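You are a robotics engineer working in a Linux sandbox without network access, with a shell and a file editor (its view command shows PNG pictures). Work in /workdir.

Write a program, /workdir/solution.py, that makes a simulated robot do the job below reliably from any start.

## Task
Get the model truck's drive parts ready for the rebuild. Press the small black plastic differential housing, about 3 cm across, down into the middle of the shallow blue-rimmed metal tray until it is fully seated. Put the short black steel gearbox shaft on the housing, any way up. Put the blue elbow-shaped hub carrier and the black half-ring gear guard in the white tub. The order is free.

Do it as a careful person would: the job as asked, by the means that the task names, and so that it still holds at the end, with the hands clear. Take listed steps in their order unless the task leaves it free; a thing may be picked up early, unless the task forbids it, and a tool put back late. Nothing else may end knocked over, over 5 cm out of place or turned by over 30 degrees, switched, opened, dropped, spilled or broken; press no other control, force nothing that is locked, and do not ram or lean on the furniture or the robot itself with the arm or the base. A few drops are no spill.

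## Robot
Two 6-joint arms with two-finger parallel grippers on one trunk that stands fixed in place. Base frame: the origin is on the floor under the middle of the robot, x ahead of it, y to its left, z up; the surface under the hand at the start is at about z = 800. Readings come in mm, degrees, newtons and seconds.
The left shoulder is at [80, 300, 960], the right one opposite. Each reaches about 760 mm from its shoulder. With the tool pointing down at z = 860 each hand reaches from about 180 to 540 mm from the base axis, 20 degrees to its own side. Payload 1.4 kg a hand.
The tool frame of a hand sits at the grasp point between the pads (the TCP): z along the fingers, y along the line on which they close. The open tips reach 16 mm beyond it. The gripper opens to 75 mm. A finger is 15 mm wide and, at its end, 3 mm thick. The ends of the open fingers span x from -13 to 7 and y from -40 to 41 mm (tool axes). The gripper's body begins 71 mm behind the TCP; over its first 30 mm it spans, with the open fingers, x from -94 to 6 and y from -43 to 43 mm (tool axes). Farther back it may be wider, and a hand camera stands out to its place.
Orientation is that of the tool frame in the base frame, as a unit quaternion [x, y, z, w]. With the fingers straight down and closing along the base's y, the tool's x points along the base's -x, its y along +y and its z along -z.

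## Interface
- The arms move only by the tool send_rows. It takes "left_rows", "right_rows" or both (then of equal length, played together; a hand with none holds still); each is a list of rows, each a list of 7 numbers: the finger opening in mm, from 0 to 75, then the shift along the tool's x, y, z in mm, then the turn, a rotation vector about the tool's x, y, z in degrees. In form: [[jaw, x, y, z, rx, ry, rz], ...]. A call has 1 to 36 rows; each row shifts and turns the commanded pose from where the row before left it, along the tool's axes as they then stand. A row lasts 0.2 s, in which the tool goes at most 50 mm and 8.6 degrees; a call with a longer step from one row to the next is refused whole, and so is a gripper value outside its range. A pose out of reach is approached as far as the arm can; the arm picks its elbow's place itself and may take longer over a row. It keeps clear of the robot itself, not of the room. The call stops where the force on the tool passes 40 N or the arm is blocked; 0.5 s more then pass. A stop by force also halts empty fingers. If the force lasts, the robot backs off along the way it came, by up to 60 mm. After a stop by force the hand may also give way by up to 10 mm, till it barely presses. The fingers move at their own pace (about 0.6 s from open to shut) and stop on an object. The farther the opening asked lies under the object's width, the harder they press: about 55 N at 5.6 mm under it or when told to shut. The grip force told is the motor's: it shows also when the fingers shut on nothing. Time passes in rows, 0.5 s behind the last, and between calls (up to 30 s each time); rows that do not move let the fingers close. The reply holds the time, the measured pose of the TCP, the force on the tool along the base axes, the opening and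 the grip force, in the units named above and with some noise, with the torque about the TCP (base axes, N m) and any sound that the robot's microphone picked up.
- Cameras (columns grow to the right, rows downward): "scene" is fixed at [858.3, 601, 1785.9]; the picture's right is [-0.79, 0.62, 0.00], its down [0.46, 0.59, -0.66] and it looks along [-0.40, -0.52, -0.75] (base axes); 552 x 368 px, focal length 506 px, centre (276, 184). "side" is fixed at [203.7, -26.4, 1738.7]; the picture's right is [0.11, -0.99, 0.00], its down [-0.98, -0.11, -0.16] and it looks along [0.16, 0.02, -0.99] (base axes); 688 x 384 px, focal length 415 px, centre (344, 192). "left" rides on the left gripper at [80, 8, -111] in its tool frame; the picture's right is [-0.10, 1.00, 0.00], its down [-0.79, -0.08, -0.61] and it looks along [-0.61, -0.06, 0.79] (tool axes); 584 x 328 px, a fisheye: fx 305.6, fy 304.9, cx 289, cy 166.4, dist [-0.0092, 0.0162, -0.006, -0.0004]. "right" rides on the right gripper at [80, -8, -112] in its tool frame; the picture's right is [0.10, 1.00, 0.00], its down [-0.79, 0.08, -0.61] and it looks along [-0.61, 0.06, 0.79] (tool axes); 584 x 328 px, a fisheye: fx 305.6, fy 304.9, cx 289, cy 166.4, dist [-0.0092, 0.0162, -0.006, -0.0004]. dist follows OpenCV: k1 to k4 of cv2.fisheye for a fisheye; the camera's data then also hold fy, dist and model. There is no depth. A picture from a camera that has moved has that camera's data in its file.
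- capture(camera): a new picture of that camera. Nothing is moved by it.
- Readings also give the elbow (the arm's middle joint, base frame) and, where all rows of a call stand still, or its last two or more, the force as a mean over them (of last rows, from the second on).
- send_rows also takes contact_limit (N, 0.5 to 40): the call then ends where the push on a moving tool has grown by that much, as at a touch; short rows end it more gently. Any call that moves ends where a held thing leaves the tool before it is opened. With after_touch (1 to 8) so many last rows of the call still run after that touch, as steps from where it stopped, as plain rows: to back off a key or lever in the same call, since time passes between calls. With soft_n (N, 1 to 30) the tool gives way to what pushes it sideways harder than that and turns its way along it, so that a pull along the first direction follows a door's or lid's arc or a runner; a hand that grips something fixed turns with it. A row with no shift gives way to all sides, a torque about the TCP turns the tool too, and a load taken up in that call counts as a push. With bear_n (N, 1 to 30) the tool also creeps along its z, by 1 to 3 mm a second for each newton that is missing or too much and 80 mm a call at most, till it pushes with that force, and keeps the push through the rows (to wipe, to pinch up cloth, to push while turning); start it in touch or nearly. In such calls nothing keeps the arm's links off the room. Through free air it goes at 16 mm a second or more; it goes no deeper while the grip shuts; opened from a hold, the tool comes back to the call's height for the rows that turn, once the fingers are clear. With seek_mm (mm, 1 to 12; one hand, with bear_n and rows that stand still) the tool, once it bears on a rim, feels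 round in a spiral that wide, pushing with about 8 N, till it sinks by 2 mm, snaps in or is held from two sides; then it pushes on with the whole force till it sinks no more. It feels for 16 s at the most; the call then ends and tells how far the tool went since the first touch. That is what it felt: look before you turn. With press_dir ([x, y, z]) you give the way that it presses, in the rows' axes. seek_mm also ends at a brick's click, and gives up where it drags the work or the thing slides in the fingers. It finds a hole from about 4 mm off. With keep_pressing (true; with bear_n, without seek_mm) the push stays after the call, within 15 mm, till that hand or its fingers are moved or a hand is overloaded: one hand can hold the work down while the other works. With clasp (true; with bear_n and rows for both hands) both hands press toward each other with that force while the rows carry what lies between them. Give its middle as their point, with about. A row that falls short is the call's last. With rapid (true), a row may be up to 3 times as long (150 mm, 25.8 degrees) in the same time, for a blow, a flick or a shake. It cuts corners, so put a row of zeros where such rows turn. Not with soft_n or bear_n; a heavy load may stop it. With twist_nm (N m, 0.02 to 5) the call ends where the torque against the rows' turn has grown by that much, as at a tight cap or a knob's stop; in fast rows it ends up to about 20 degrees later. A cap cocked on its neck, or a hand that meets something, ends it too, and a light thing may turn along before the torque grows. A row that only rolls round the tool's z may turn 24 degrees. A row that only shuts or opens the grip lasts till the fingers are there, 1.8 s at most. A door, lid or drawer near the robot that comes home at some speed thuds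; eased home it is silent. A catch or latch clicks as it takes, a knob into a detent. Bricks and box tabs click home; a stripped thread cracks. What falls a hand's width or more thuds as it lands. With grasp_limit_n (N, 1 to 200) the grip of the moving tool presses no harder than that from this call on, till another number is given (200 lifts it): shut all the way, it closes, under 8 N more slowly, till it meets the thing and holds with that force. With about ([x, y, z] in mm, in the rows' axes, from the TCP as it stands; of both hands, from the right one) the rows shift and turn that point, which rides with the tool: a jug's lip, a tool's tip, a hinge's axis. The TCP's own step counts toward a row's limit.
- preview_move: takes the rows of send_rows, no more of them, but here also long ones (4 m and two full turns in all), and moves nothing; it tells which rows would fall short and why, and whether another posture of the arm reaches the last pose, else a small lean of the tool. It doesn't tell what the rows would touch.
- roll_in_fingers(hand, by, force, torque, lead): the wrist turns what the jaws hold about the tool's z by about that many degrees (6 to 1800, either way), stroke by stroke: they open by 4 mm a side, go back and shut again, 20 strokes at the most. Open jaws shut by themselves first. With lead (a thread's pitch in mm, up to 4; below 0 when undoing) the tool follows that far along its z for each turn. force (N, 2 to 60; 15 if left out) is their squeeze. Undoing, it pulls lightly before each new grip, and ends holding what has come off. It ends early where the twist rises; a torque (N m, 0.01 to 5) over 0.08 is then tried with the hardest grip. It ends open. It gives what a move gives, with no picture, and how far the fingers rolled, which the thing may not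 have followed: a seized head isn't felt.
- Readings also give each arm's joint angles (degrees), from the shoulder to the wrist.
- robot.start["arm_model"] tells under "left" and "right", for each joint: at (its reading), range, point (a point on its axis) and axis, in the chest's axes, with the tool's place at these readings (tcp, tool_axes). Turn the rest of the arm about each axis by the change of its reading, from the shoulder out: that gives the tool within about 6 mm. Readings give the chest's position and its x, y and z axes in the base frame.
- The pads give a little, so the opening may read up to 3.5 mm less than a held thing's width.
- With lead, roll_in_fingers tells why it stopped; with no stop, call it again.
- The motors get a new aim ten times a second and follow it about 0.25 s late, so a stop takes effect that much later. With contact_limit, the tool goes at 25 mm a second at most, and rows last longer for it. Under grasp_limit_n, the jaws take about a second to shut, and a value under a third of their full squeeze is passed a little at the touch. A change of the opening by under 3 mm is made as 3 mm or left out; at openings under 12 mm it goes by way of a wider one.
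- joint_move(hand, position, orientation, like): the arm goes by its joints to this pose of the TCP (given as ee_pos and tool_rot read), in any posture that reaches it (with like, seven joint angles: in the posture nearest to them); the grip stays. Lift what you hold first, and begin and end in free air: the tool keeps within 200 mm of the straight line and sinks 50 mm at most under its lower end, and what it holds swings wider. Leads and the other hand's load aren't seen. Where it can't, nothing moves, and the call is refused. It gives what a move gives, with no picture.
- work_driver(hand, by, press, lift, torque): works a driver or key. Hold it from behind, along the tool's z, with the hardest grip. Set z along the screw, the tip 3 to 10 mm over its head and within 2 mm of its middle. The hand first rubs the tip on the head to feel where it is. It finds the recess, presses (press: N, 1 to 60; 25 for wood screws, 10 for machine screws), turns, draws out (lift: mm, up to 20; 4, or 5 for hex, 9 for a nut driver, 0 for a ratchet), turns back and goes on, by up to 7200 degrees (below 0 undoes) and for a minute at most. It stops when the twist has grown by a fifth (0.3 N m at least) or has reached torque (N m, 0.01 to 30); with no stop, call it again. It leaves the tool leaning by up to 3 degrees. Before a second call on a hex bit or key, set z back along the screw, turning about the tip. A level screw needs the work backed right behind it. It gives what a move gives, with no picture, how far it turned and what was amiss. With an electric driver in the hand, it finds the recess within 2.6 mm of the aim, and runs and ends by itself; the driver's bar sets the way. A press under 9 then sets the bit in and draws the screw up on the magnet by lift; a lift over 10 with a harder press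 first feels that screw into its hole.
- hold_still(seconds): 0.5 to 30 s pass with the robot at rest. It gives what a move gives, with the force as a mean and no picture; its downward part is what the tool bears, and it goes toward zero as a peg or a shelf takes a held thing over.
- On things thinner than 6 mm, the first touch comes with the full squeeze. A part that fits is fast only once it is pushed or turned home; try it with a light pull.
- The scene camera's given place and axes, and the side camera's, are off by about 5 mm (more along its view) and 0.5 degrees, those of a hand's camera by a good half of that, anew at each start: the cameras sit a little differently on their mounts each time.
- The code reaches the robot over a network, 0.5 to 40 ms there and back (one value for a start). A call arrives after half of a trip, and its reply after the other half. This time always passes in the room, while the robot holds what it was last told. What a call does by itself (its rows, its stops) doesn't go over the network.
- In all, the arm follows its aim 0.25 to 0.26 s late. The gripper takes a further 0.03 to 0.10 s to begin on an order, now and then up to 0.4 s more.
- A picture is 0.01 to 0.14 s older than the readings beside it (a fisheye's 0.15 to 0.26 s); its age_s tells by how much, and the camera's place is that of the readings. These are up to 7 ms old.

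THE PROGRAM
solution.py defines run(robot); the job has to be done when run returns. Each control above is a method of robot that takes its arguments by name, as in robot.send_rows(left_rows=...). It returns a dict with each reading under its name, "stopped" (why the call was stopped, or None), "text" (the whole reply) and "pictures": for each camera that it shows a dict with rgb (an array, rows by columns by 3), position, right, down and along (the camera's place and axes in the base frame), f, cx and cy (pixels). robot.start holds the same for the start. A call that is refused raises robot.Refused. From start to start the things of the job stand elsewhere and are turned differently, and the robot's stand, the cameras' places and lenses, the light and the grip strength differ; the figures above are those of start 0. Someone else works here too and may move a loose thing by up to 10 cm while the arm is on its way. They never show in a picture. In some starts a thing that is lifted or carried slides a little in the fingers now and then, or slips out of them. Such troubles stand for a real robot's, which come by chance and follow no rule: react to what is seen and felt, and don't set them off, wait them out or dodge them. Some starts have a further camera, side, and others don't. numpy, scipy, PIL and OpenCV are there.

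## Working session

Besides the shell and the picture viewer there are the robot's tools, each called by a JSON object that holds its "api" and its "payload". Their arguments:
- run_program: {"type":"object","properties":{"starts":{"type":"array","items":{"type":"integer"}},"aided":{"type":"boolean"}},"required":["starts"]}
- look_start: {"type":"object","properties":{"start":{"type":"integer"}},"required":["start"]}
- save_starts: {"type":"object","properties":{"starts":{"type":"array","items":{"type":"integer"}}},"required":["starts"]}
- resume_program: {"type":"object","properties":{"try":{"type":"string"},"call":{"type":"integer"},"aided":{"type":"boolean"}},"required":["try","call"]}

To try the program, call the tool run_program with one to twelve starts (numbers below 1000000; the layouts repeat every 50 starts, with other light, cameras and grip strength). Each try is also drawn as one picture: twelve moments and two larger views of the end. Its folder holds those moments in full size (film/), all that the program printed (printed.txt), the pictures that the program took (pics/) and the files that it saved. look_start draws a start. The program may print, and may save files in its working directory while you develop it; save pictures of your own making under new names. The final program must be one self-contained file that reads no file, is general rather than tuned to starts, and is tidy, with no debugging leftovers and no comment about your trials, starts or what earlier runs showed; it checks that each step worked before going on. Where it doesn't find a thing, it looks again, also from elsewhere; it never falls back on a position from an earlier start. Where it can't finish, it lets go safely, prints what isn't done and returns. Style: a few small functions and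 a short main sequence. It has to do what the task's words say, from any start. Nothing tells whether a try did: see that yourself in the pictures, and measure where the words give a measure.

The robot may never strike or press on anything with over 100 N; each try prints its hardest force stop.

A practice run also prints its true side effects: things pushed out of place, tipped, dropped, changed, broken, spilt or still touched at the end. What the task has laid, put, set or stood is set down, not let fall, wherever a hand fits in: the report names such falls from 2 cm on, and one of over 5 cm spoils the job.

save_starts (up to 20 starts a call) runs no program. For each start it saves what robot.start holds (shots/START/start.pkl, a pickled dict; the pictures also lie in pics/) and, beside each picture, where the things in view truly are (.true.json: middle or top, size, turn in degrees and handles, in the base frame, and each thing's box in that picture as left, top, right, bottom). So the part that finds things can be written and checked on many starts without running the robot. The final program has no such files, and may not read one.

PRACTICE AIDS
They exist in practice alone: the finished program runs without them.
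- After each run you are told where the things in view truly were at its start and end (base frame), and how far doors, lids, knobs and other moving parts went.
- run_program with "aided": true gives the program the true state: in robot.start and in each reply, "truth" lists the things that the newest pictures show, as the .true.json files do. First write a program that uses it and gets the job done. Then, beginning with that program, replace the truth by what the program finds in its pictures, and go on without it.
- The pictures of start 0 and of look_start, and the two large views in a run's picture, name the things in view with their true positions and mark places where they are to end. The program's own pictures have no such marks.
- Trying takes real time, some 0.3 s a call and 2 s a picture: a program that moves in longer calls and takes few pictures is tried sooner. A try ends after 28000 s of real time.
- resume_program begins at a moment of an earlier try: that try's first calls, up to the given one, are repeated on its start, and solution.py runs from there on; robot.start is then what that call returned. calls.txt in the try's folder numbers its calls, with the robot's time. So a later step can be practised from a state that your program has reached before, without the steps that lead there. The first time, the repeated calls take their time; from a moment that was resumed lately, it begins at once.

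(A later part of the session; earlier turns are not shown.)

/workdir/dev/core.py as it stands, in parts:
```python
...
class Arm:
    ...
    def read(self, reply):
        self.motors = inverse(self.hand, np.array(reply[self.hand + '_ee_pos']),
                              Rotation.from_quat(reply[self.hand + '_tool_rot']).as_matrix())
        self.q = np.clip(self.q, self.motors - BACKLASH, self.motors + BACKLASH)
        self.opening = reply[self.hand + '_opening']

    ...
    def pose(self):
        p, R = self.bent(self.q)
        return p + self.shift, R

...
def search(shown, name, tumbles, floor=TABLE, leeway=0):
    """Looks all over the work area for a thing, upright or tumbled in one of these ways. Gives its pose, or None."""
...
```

View /workdir/v/intub.png

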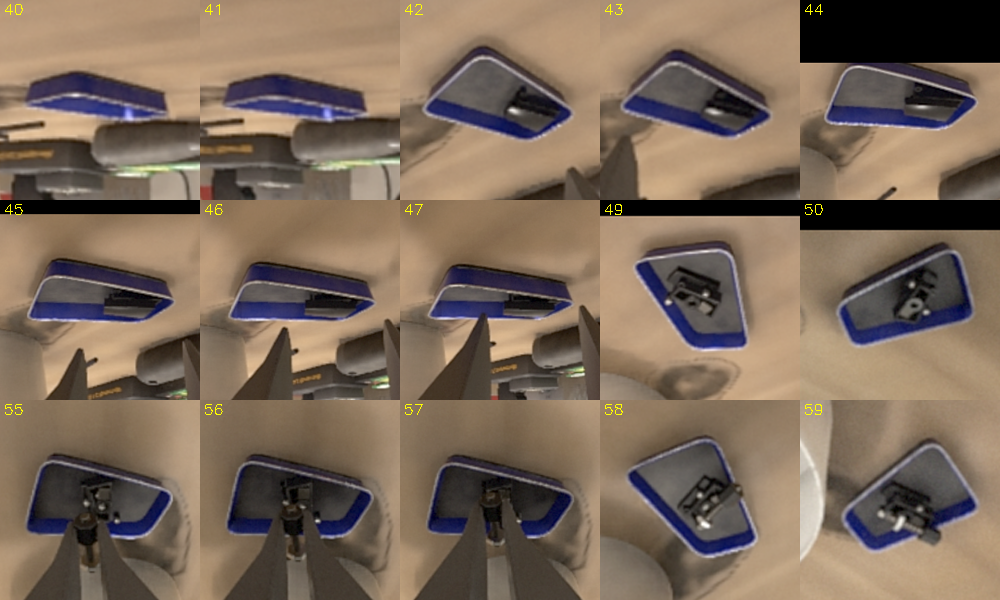

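```bash
cd /workdir
grep "refit tray\|PLAN housing\|PLAN shaft\|survey" runs/058_start71/trace.txt | cut -c1-130 | head -24; cat > dev/shafts.py <<'E'
import sys,glob,re,numpy as np
rows=[]
for d in sorted(sum([glob.glob(f'/workdir/runs/{a}*') for a in sys.argv[1:]],[])):
    L=open(d+'/trace.txt').read().split('\n'); num=lambda l:[float(x) for x in re.search(r'\[(.*?)\]',l)[1].split()]
    for i,l in enumerate(L):
        if 'released shaft' in l and abs(num(l)[0])+abs(num(l)[1])<30:
            t=[x for x in L[:i] if 'refit tray' in x][-1]; lands=[x for x in L[i-7:i] if ' land ' in x]; p=[x for x in L[:i] if ' placed ' in x][-1]
            rows.append(num(l)[:3]+num(t)[:3]+num(lands[-1])+[len(lands)]+num(p)[:3]); print(d[-11:],np.round(rows[-1][:3],1),'tray',np.round(rows[-1][3:6],1),'land',rows[-1][6:10],'hand',rows[-1][10:],l.split()[-1]) if rows[-1][0]>5 or rows[-1][0]<1 or abs(rows[-1][1])>2.5 or abs(rows[-1][5])>2 else 0
r=np.array(rows); np.set_printoptions(precision=2,suppress=True,linewidth=200); print(len(r),'mean',r.mean(0),'\nsd',r.std(0))
E
python dev/shafts.py 035 036 037 046 053 058
```

```text
c50 p23 survey tub [-0.8  0.2] tray [-0.5 -0.4] carrier [-2.4  1.5] guard [-0.8  0.5] housing [-0.6  0.6] shaft [-1.  -0.3]
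c111 p35 PLAN housing 2.2 left [  0.    1.5   4.5 180.   14.3] 20 tray [  0.   0.   2. 100.]
c124 p39 PLAN housing 1.6 left [  -0.5    1.5    4.7 -180.    14.3] 20 tray [  0.   0.   2. 110.]
c128 p40  refit tray s 0.20 err [-0.6  0.2  0.5  0.4] tilt 0
c130 p41  refit tray s 0.20 err [-0.4  0.6  1.2 -0.5] tilt 0
c132 p42  refit tray s 0.19 err [-0.2  1.2  2.  -1. ] tilt 0
c134 p43  refit tray s 0.17 err [-0.1  1.8  2.8 -1.1] tilt 0
c146 p45  refit tray s 0.14 err [-2.5 -0.4  2.8 -0.3] tilt 0
c146 p45 PLAN shaft 13.3 right [-8.   0.   5.   0.   8.8] 10 None [380.   0. 800.  15.]
c158 p49 PLAN shaft 13.1 right [-8.4  0.   4.7  0.   9. ] 10 None [380.   0. 800.  15.]
c164 p49 PLAN shaft 9.9 left [-8.   0.   5.   0.   8.8] 10 housing [  4.   -0.5  12.5 180. ]
c177 p53 PLAN shaft 9.4 left [-7.1  0.   5.3  0.   8.8] 10 housing [  4.   -0.5  12.5 180. ]
c180 p54  refit tray s 0.19 err [-1.1  1.2  2.9 -0.6] tilt 0
c182 p55  refit tray s 0.18 err [-1.1  1.2  3.1 -0.7] tilt 0
c184 p56  refit tray s 0.17 err [-1.   1.3  3.2 -0.6] tilt 0
c186 p57  refit tray s 0.17 err [-1.   1.3  3.2 -0.7] tilt 0
c198 p59  refit tray s 0.15 err [-2.4 -0.1  3.2 -0.5] tilt 0
c198 p59  refit tray s 0.17 err [-2.   0.4  3.3  0. ] tilt 0
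c198 p59  refit tray s 0.17 err [-1.6  0.6  3.2 -0. ] tilt 0
c198 p59  refit tray s 0.13 err [-3.5 -1.4  3.1 -0.7] tilt 0
c198 p59  refit tray s 0.13 err [-3.3 -0.9  3.  -0.6] tilt 0
035_start11 [ 5.1  0.  10. ] tray [ 0.2  0.3 -1.4] land [-0.1, -1.0, 0.1, 5] hand [0.3, -0.2, 1.7] 5.0
035_start13 [ 6.1 -0.3 10. ] tray [-1.3  1.5 -0.3] land [-0.9, 0.1, -1.1, 2] hand [1.6, -1.1, 2.9] 6.0
/035_start8 [ 0.7  0.5 13. ] tray [-0.5 -2.9 -2.1] land [-0.1, 1.0, 0.0, 1] hand [-1.2, 2.5, 2.6] 0.0
/035_start9 [ 5.4  0.  10. ] tray [ 1.6 -0.7 -1. ] land [0.7, -0.5, 0.7, 1] hand [-0.6, -0.6, 0.8] 5.0
036_start15 [ 5.1 -0.5 10. ] tray [-0.5 -0.2 -2.6] land [-1.1, -0.5, -0.1, 1] hand [2.6, 0.7, 3.2] 5.0
036_start17 [ 4.8  0.7 11. ] tray [-0.9 -0.5 -2.2] land [-0.5, 0.2, -0.0, 2] hand [3.0, 1.2, 2.8] 5.0
036_start21 [ 6.  -0.1 10. ] tray [-0.2  1.4  2.6] land [0.1, 1.1, -2.2, 2] hand [0.3, 1.1, 0.1] 6.0
036_start22 [ 6.  -2.3 10. ] tray [-0.7 -0.2 -1.6] land [0.4, -0.4, -1.0, 1] hand [-0.8, 0.0, 3.1] 7.0
036_start28 [ 0.9 -1.3 13. ] tray [ 0.3  1.7 -2. ] land [0.1, -1.2, -0.3, 5] hand [-2.7, -1.5, 2.8] 0.0
037_start27 [ 2.8 -0.7 11. ] tray [ 0.9  0.9 -2.5] land [-0.4, -1.0, -0.0, 2] hand [0.7, -0.7, 3.0] 4.0
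037_start30 [ 3.9  2.4 13. ] tray [-1.   4.  -2.3] land [-1.2, 0.3, 1.5, 3] hand [-0.7, -2.4, 1.3] 0.0
037_start31 [ 5.1 -0.6 10. ] tray [-0.2  1.3 -1.2] land [0.2, 0.5, -0.1, 1] hand [2.9, -2.1, 0.8] 5.0
037_start35 [ 0.   2.1 13. ] tray [ 0.1 -1.5 -1.8] land [0.3, -0.9, 1.4, 2] hand [2.5, 1.5, 1.9] 0.0
037_start37 [ 4.1  2.2 13. ] tray [ 1.1 -1.6 -2.3] land [-1.2, -0.2, -0.2, 1] hand [0.3, 0.6, 3.0] 0.0
046_start25 [ 5.1 -0.2 10. ] tray [-0.4  0.8 -1. ] land [-0.8, 0.6, -0.2, 4] hand [1.1, -1.1, 1.7] 5.0
046_start26 [ 3.9  0.4 11. ] tray [ 0.  -0.8 -2.6] land [-0.2, 0.6, -0.6, 1] hand [-0.0, 1.1, 3.7] 4.0
046_start29 [ 5.1 -0.6 10. ] tray [-1.2 -0.7 -1.8] land [0.0, 1.2, 0.9, 4] hand [1.4, 1.5, 2.4] 5.0
046_start32 [ 3.8  2.6 13. ] tray [-1.2  1.2 -0.7] land [-1.1, -0.1, -0.6, 1] hand [1.0, 0.7, 1.8] 0.0
046_start34 [ 7.8  0.  10. ] tray [-1.5  2.1 -0.6] land [2.9, 2.1, 2.0, 5] hand [-0.9, -3.3, 1.0] 7.0
046_start38 [ 0.  -0.7 13. ] tray [-1.3 -0.9 -1.2] land [-0.6, -0.2, -0.2, 2] hand [-0.1, 0.1, 1.9] 0.0
046_start52 [ 4.9  4.4 13. ] tray [-0.8 -0.4 -0.1] land [-0.9, 0.8, -1.1, 1] hand [-2.4, 1.1, 2.7] 0.0
046_start85 [ 4.3  0.8 11. ] tray [ 0.5 -1.6 -2.3] land [-0.8, 0.6, 0.5, 1] hand [1.1, 1.1, 1.3] 5.0
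053_start51 [ 6.5  1.  12. ] tray [-0.2 -0.1 -1.3] land [0.0, -0.4, -1.3, 3] hand [-1.2, 0.6, 3.1] 3.0
053_start55 [ 5.9  1.  10. ] tray [-0.9  0.5 -0.8] land [0.1, 0.2, -0.7, 1] hand [-0.6, -0.1, 2.0] 6.0
053_start56 [ 5.7 -0.8 10. ] tray [-0.   0.1 -1.9] land [0.4, 0.4, -0.6, 3] hand [-0.7, -0.4, 3.9] 6.0
053_start58 [ 4.1 -1.  11. ] tray [-0.5 -1.4 -2.9] land [0.4, -0.8, 3.1, 5] hand [0.2, 0.4, 2.4] 4.0
053_start61 [ 3.1 -0.2 11. ] tray [-0.2  0.9 -2.4] land [-0.3, -0.7, 1.3, 5] hand [2.2, -0.0, 1.6] 4.0
053_start62 [ 5.1 -0.1 10. ] tray [-0.3 -0.  -1.2] land [1.1, 0.3, 0.1, 1] hand [0.4, -0.3, 2.6] 5.0
058_start71 [ 7.8 -2.4  3. ] tray [-1.   1.3  3.2] land [0.1, 0.4, 1.2, 2] hand [-0.0, 0.6, 1.1] 45.0
058_start75 [ 6.  -0.9 10. ] tray [-1.7  1.2 -0.9] land [-0.3, -0.8, -0.9, 2] hand [-0.1, -1.5, 2.2] 6.0
58 mean [ 3.93  0.09 10.83 -0.46  0.17 -1.25  0.11 -0.06  0.24  2.4   0.29 -0.16  1.99] 
sd [1.67 1.18 1.99 0.79 1.14 1.07 0.84 0.76 1.03 1.54 1.3  1.12 0.93]
```

```bash
cd /workdir; ls; wc -l src/*.py
```

```text
dev
lib_dev.py
pics
runs
shots
solution.py
src
start0
v
  150 src/a_base.py
  235 src/b_arm.py
  360 src/c_see.py
  177 src/d_plan.py
  386 src/e_job.py
 1308 total
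```

```bash
cd /workdir; cat src/a_base.py src/b_arm.py
```

```text
"""Seats the differential housing in the tray, lays the shaft on it and puts the hub carrier and gear guard in the tub.

Each arm first calibrates itself from the pictures of its hand camera. Things are found by fitting their outlines.
Lengths are in mm and angles in degrees. A hand's pose is (position, axes). A thing's pose is (x, y, z of its foot, yaw);
that of a tumbled thing goes on with its roll and pitch about its middle.
"""
from collections import Counter, namedtuple

import cv2
import numpy as np
from scipy.optimize import least_squares
from scipy.spatial import cKDTree
from scipy.spatial.transform import Rotation

TABLE = 800.0
X, Y, Z = range(3)
UP = np.array([0.0, 0.0, 1.0])


class Setback(Exception):
    """A step did not go as planned and has to be planned anew."""


class DeadEnd(Setback):
    """A thing can be neither seen nor reached, so that trying again at once is of no use."""


# ---------------------------------------------------------------- shapes

def turn(axis, degrees):
    a, i, j = np.radians(degrees), (axis + 1) % 3, (axis + 2) % 3
    R = np.zeros(np.shape(a) + (3, 3))
    R[..., axis, axis] = 1
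    R[..., i, i] = R[..., j, j] = np.cos(a)
    R[..., j, i], R[..., i, j] = np.sin(a), -np.sin(a)
    return R


def apply(R, v):
    return (R @ np.asarray(v, float)[..., None])[..., 0]


def wrap(degrees):
    return (degrees + 180) % 360 - 180


def ramp(value, zero, one):
    return np.clip((value - zero) / (one - zero), 0, 1)


def grid(*axes):
    return np.stack(np.meshgrid(*axes, indexing='ij'), -1).reshape(-1, len(axes)).astype(float)


def arc(radius, x=0.0, y=0.0, angles=range(0, 360, 45)):
    return np.c_[x + radius * np.cos(np.radians(angles)), y + radius * np.sin(np.radians(angles))]


def prism(outline, low, high, taper=1.0):
    """Corners of an upright convex piece; taper scales its foot."""
    xy = np.reshape(outline, (-1, 2)).astype(float)
    return np.r_[np.c_[xy * taper, np.full(len(xy), low)], np.c_[xy, np.full(len(xy), high)]]


def rod(start, end, radius, y, z):
    return prism(arc(radius, y, z), start, end)[:, [2, 0, 1]]


def wall(line, high, thick, taper=1.0):
    return [prism(np.r_[arc(thick / 2, *a), arc(thick / 2, *b)][::2], 0, high, taper) for a, b in zip(line, line[1:])]


def placed(pieces, pose):
    if len(pose) > 4:
        middle, R = np.vstack(pieces).mean(0), turn(Y, pose[5]) @ turn(X, pose[4])
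        pieces = [(piece - middle) @ R.T + middle for piece in pieces]
        pose = pose[:4] - [0, 0, min(piece[:, Z].min() for piece in pieces), 0]
    R = turn(Z, pose[3])
    return [piece @ R.T + pose[:3] for piece in pieces]


def compose(origin, local):
    """The poses that are given relative to another pose."""
    pose = np.asarray(local, float) + 0 * origin[..., :1]
    pose[..., :3] = origin[..., :3] + apply(turn(Z, origin[..., 3]), pose[..., :3])
    pose[..., 3] += origin[..., 3]
    return pose


def relative(pose, origin):
    local = pose + 0.0 * origin[..., :1]
    local[..., :3] = apply(turn(Z, -origin[..., 3]), pose[..., :3] - origin[..., :3])
    local[..., 3] = wrap(pose[..., 3] - origin[..., 3])
    return local


TRAY_RIM = np.reshape([-29.6, -28.3, 29.1, -15.4, 35.5, -8.5, 37.2, 16.6,
                       31, 22.3, -30.4, 23, -36.3, 16.9, -36.1, -23.6], (-1, 2))
TUB_RIM = arc(57, angles=range(0, 360, 15))
TRAY_FLOOR, TUB_FLOOR, TUB_FLOOR_RADIUS = 2.0, 4.0, 47.0
OUTLINES = {
    'tub': [prism(TUB_RIM, 66, 67)],
    'tray': [prism(TRAY_RIM, 0, 11.8, 0.91)],
    'carrier': [prism([-19.8, 8.9, 3.9, 9.2, 5.8, 17.1, -17.8, 17], 0, 18.9), rod(-3.5, 18.4, 7.4, -8.3, 8.3),
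                prism([-15, 10.7, -15.5, -3.3, -6, -10.8, 7.4, -6.6, 1.5, 10.3], 0, 17.4),
                prism(arc(2.5, -6.8, -14.1), 10.4, 17.9)],
    'guard': wall(arc(19.6, 4.5, -5.7, np.linspace(-12, 209, 8)), 17, 2.6) + [
        prism([-24.3, -20.9, -20.3, 10.2, -11.4, 19.2, 1.4, 20.5, 4.3, -0.5], 0, 2.5),
        prism([3.3, 19.9, 16.3, 11.6, 21.7, -8.2, -0.3, 1.1], 0, 8.4)],
    'housing': [np.array([(-11.9, -3.4, 0), (13, -4.4, 0), (7.7, 7.8, 0), (-9.7, 1.9, 0), (10.6, 9.1, 3.5), (0, -5.6, 3.9),
                          (-10.1, -5.1, 13.4), (15.9, -6.5, 12.4), (12.4, 5.3, 12.8), (-11.2, 4.6, 10.9)]),
                prism([-14.9, -3, -7.2, -3.2, 0.2, 7.2, -14, 5.3], 0, 6.2),
                prism(arc(1.7, -10.1, -8.5), 6.9, 11.4), prism(arc(1.7, 3.1, 6.5), 0, 12.1)],
    'shaft': [rod(-13.2, -3.6, 4.7, 0, 5), rod(-15.3, 16.1, 1.3, 0, 4.4), rod(9.6, 12.1, 2.5, 0, 8.2)],
}
TUMBLES = {'housing': [(66, 0), (180, 0), (246, 0)], 'carrier': [(0, 0), (178, 0), (90, -61), (-90, 55), (-90, 0)],
           'guard': [(0, 0), (180, 0), (-95, 33), (-118, -7), (-130, -46), (90, 12)]}
SHAFT_SEAT = np.array([4, -0.5, 12.5, 180])
SOLIDS = dict(OUTLINES, tub=wall(np.r_[TUB_RIM, TUB_RIM[:1]], 67, 3, 0.86),
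              tray=wall(np.r_[TRAY_RIM, TRAY_RIM[:1]] * 0.96, 13, 3, 0.91))
SCREENS = dict(OUTLINES, tub=[prism(TUB_RIM, 0, 67, 0.86)], tray=[],
               housing=OUTLINES['housing'] + placed(OUTLINES['shaft'], SHAFT_SEAT))
TRAY_MOUTH = [prism(TRAY_RIM * [0.9, 0.86] - [0, 0.3], 11.5, 12)]
RADIUS = {name: max(np.hypot(*piece[:, :2].T).max() for piece in pieces) for name, pieces in OUTLINES.items()}

# A finger's sections along the tool's z: how far back it reaches along x, and how thick it is.
FINGER = np.array([(-68, -82, 34), (-50, -72, 25), (-32, -41, 16), (-12, -24, 8), (4, -12, 4), (16, -1, 2)])
BOXES = np.array([[(-94, -45, -260), (1, 45, -61)], [(0, -16, -129), (74, 16, -113)], [(74, -24, -135), (106, 24, -102)]])
TIP, CAMERA_CHIN = np.array([2.5, 0.0, 13.0]), np.array([104.0, 0.0, -105.0])


def hand_pieces(opening):
    """Both fingers and the gripper's body, in tool axes."""
    h = opening / 2
    return [np.array([(x, side * y, z) for z, back, thick in pair for x in (back, 6) for y in (h, h + thick)])
            for pair in zip(FINGER, FINGER[1:]) for side in (1, -1)] + [grid(*BOXES[0].T)]


def distance(points, others):
    """The level distance from each point to the nearest of the others."""
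    return cKDTree(others[:, :2]).query(points[..., :2])[0]


def edge_points(pieces):
    """Points a few millimetres apart along the edges of the pieces."""
    points = [np.linspace(piece, np.roll(piece, 1, 0), 12).reshape(-1, 3) for piece in pieces]
    points = np.vstack(points)
    return points[np.unique((points / 5).round(), axis=0, return_index=True)[1]]


# ---------------------------------------------------------------- arms

SIDE = {'left': 1, 'right': -1}
LINKS, WRIST_TO_TCP = np.array([264.0, 252.3, 73.8]), np.array([44.0, 0.0, 166.5])
LOW, HIGH = np.array([-100, -20, 14, -68, -78, -112]), np.array([100, 150, 152, 98, 78, 112])
FRICTION = np.array([0.3, 0.6, 0.35, 0.3, 0.25, 0.25])
STIFFNESS = np.array([80, 80, 80, 10, 10, 10]) * 1000.0
HAND_WEIGHT_AT = np.array([-40.0, 0.0, -117.0])
FLEX, PLAY = np.array([0, 12, 3, 23, 0, 0]) * 1e-4, np.array([0, 0, 0, 0.12, 0.24, 0.14])
BACKLASH = np.array([0.14, 0, 0, 0, 0, 0])
BODY_FRONT, BODY_TOP, SHOULDER_RADIUS, SHUT = 186.0, 855.0, 85.0, 1.0


def shoulder(hand):
    return np.array([60.0, 300.0 * SIDE[hand], 960.0])


def forward(hand, q):
    """The tool's pose at these angles of the joints: swing, lift, bend, pitch, wave, roll."""
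    swing, lift, bend, pitch, wave, roll = np.moveaxis(q, -1, 0)
    slopes = np.radians(np.stack([lift, lift - bend, lift - bend - pitch], -1))
    wrist = np.stack([20 + np.cos(slopes) @ LINKS, 0 * swing, np.sin(slopes) @ LINKS], -1)
    R = turn(Z, swing) @ turn(Y, bend + pitch - lift) @ turn(Z, wave) @ turn(Y, 90) @ turn(Z, roll)
    return shoulder(hand) + apply(turn(Z, swing), wrist) + R @ WRIST_TO_TCP, R


def inverse(hand, p, R, least_bend=0):
    """The joint angles for a pose; out of reach, the arm points at it with its least bend."""
    w = p - R @ WRIST_TO_TCP - shoulder(hand)
    swing = np.arctan2(w[..., 1], w[..., 0])
    L = turn(Z, -np.degrees(swing)) @ R
    dip, (a, b, c) = np.arctan2(L[..., 2, 2], L[..., 0, 2]), LINKS
    r, z = np.hypot(w[..., 0], w[..., 1]) - 20 - c * np.cos(dip), w[..., 2] - c * np.sin(dip)
    bend = np.arccos(np.clip((r * r + z * z - a * a - b * b) / (2 * a * b), -1, np.cos(np.radians(least_bend))))
    lift = np.arctan2(z, r) + np.arctan2(b * np.sin(bend), a + b * np.cos(bend))
    unrolled = L[..., 0, :] * np.sin(dip)[..., None] - L[..., 2, :] * np.cos(dip)[..., None]
    roll = np.arctan2(-unrolled[..., 1], unrolled[..., 0])
    return np.degrees(np.stack([swing, lift, bend, lift - bend - dip, np.arcsin(L[..., 1, 2]), roll], -1))


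def levers(hand, q, point):
    """How far a point of the tool rises for a radian of each joint."""
    p, R = forward(hand, q[..., None, :] + np.eye(7, 6, -1) * 0.01)
    height = (p + R @ point)[..., 2]
    return (height[..., 1:] - height[..., :1]) / np.radians(0.01)


def sag(hand, q):
    """What the hand's weight adds to the joints' readings by flex and play."""
    lever = levers(hand, q, HAND_WEIGHT_AT)
    return -lever * FLEX - np.tanh(lever / 8) * PLAY


def pointing(stance):
    """The tool's pose for a stance: the fingertips' x, y and z, the heading, and the fingers' tilt towards it."""
    R = turn(Z, stance[..., 3]) @ turn(Y, 180 - stance[..., 4])
    return stance[..., :3] - R @ TIP, R


class Arm:
    """One arm: its calibrated kinematics, and moves that allow for the friction of its soft joints."""

    def __init__(self, robot, hand):
        self.robot, self.hand, self.jaw, self.load, self.q = robot, hand, 75.0, None, np.zeros(6)
        self.read(robot.start)
        self.reset_aim()
        (p, R), picture = forward(hand, self.motors), robot.start['pictures'][hand]
        self.home, self.warmth = self.motors, wood_warmth(picture)
        axes = np.transpose([picture[key] for key in ('right', 'down', 'along')])
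        self.mount = R.T @ (picture['position'] - p), R.T @ axes
        self.correct(np.zeros(15))

    def correct(self, errors):
        """Takes on the errors of the joints' zeros, of the hand's place at home, and of the camera's turn and place."""
        self.errors, self.offset = errors, errors[:6]
        self.shift = errors[6:9] + forward(self.hand, self.home)[0] - self.bent(self.home)[0]
        self.lens = self.mount[0] + errors[12:]
        self.lens_axes = Rotation.from_rotvec(errors[9:12], degrees=True).as_matrix() @ self.mount[1]

    def read(self, reply):
        self.motors = inverse(self.hand, np.array(reply[self.hand + '_ee_pos']),
                              Rotation.from_quat(reply[self.hand + '_tool_rot']).as_matrix())
        self.q = np.clip(self.q, self.motors - BACKLASH, self.motors + BACKLASH)
        self.opening = reply[self.hand + '_opening']

    def reset_aim(self):
        self.aim, self.bias, self.shaken = self.motors, np.zeros(6), False

    def recover(self):
        """After a stop, lifts a low hand into free air, where its aim can be known again."""
        if self.shaken:
            self.go(self.raised(self.stance(), np.clip(TABLE + 90 - self.stance()[2], 0, 50)), step=10, still=3)
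            self.reset_aim()

    def bent(self, q):
        return forward(self.hand, q + self.offset + sag(self.hand, q + self.offset))

    def pose(self):
        p, R = self.bent(self.q)
        return p + self.shift, R

    def camera(self, q):
        p, R = self.bent(q)
        return p + self.shift + R @ self.lens, R @ self.lens_axes

    def stance(self):
        p, R = self.pose()
        heading = np.degrees(np.arctan2(-R[0, 1], R[1, 1]))
        forwards, _, up = turn(Z, -heading) @ R[:, 2]
        return np.r_[p + R @ TIP, heading, np.degrees(np.arctan2(forwards, -up))]

    def joints(self, stance):
        p, R = pointing(stance)
        q = inverse(self.hand, p - self.shift, R, LOW[2] - 2)
        return q - sag(self.hand, q) - self.offset

    def margin(self, stance, opening=75):
        """About how many degrees are left to a joint's limit, or till a finger or the camera meets the robot's body."""
        p, R = pointing(stance)
        q = inverse(self.hand, p - self.shift, R) - self.offset
        p, R = forward(self.hand, q)
        half = opening / 2 + 2
        corners = [(x, side * y, z) for x, y, z in ((4, half, 14), (-41, half, -32), (105, 20, -100)) for side in (1, -1)]
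        x, y, z = np.moveaxis(p[..., None] + R @ np.transpose(corners), -2, 0)
        room = np.minimum(np.maximum(x - BODY_FRONT, z - BODY_TOP), np.hypot(x - 60, np.abs(y) - 300) - SHOULDER_RADIUS)
        return np.minimum(np.minimum(q - LOW, HIGH - q).min(-1), room.min(-1) / 2)

    def raised(self, stance, height):
        """A stance above another; a stretched arm draws it in towards the shoulder, so as to stretch no further."""
        q = inverse(self.hand, *pointing(stance - [*self.shift, 0, 0]))
        lift, bend, inward = q[..., 1:2], q[..., 2:3], shoulder(self.hand)[:2] - stance[..., :2]
        pull = ramp(bend, 65, 35) * height * (np.sin(np.radians(lift - bend / 2)) + height / 1000)
        above = stance + [0.0, 0, height, 0, 0]
        above[..., :2] += pull * inward / np.linalg.norm(inward, axis=-1, keepdims=True)
        return above

    def route(self, corners):
        """Stances along straight lines from here through the corners, turning the way that the wrist allows."""
        corners = np.vstack([self.stance(), corners])
        x, y = (corners[:, :2] - shoulder(self.hand)[:2]).T
        bearing = np.degrees(np.arctan2(y, x))
        corners[:, 3] = bearing + wrap(corners[:, 3] - bearing)
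        return np.vstack([np.linspace(a, b, int(np.abs((b - a) / [24, 24, 24, 4.5, 4.5]).max()) + 2)[1:]
                          for a, b in zip(corners, corners[1:])])

    def steps(self, path, step):
        """Joint angles along a path, a row apart; closer near full stretch, where the links trail the motors."""
        steps = []
        for start, end in zip(path, path[1:]):
            p, R = forward(self.hand, np.linspace(start, end, 5))
            angle = np.degrees(Rotation.from_matrix(R[:-1].transpose(0, 2, 1) @ R[1:]).magnitude().max())
            stretch = np.ptp(1 / np.sin(np.radians(np.clip([start[2], end[2]], 14, 90))))
            count = np.ceil(max(4 * np.linalg.norm(np.diff(p, axis=0), axis=1).max() / step, 4 * angle / 7, 6 * stretch, 1))
            steps += list(np.linspace(start, end, int(count) + 1)[1:])
        return steps

    def send(self, aims, still=0, **options):
        p, R = forward(self.hand, np.array([self.aim, *self.steps([self.aim, *aims], 45)]))
        back = R[:-1].transpose(0, 2, 1)
        rows = np.c_[np.full(len(back), self.jaw), apply(back, np.diff(p, axis=0)),
                     Rotation.from_matrix(back @ R[1:]).as_rotvec(degrees=True)].tolist()
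        rows += [[self.jaw, 0, 0, 0, 0, 0, 0]] * still
        for i in range(0, len(rows), 36):
            reply = self.robot.send_rows(**{self.hand + '_rows': rows[i:i + 36]}, **options)
            stop = reply['stopped'] or 'out of reach' in reply['text'] and 'out of reach'
            if stop:
                break
        self.aim, opening = aims[-1], self.opening
        self.read(reply)
        if stop:
            self.reset_aim()
            self.shaken = True
        if self.load and self.opening < SHUT:
            self.load, stop = None, f'the {self.load.name} has slipped out'
        elif self.load and self.opening < opening - 3.5:
            self.load = self.load._replace(pose=np.r_[self.load.pose, 0, 0][:6])
            stop = f'the {self.load.name} has shifted in the fingers'
        if stop:
            raise Setback(f'{self.hand} arm: {stop}')

    def go(self, corners, step=40, still=0):
        """Passes through stances, aiming ahead of each joint by its friction and by the bias that it has shown."""
        targets = np.clip(self.joints(self.route(corners)), LOW - 3, HIGH + 3)
        last, way, aims = self.q, np.zeros(6), [self.aim]
        for q in self.steps([self.q, *targets], step):
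            going = np.abs(q - last) > 0.06
            self.q = np.where(going & (np.sign(q - last) != way), last, self.q)
            way, last = np.where(going, np.sign(q - last), way), np.where(going, q, last)
            aims.append(np.where(going, q + way * FRICTION + self.bias, aims[-1]))
        self.send(aims[1:], still)
        self.bias = np.clip(self.bias + 0.5 * (last - self.q) * np.abs(way), -2, 2)

    def land(self, stance, aside, above):
        """Comes down slowly on a stance, and tries again if the fingertips end too far aside or above."""
        bias_in_free_air = self.bias
        for tries_left in (4, 3, 2, 1, 0):
            self.go(stance, step=1, still=1)
            x, y, z = (self.stance() - stance)[:3]
            TRACE('land', x, y, z)
            if np.hypot(x, y) > aside and tries_left:
                self.go(self.raised(stance, 9), step=1.5)
            elif z < above:
                return
        self.bias = bias_in_free_air

    def lean(self, force):
        """Pushes straight down, as near to the force as the joints' springs allow. Gives the aims on the way."""
        give = -np.degrees(levers(self.hand, self.q + self.offset, TIP) * force / STIFFNESS)
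        aims = self.aim + np.linspace(0, 1, 4 + int(force / 2))[:, None] * give
        p = forward(self.hand, aims)[0]
        allowed = ((np.linalg.norm(p - p[0], axis=1) < 75) & (np.abs(aims - self.aim).max(1) < 14)
                   & (aims > LOW - 3).all(1) & (aims < HIGH + 3).all(1))
        aims = aims[:max(np.cumprod(allowed).sum(), 1)]
        self.send(aims, still=3)
        return aims

    def steady(self):
        """A nearly straight arm jumps up or down at each new order, so it rests its fingertips lightly on the ground."""
        if self.q[2] < 50:
            self.lean(1.3 * ramp(self.q[2], 55, 25))

    def press(self, force):
        self.go(self.stance() - [0, 0, 4, 0, 0], step=1)
        aims = self.lean(force)
        TRACE('pressed', self, force * (len(aims) - 1) / (3 + int(force / 2)))
        self.send(aims[::-1])

    def grip(self, jaw, **options):
        self.jaw = float(jaw)
        self.send([self.aim], still=2, **options)

    def look(self, clutter):
        return View(self, self.robot.capture(camera=self.hand)['pictures'][self.hand], clutter)
```

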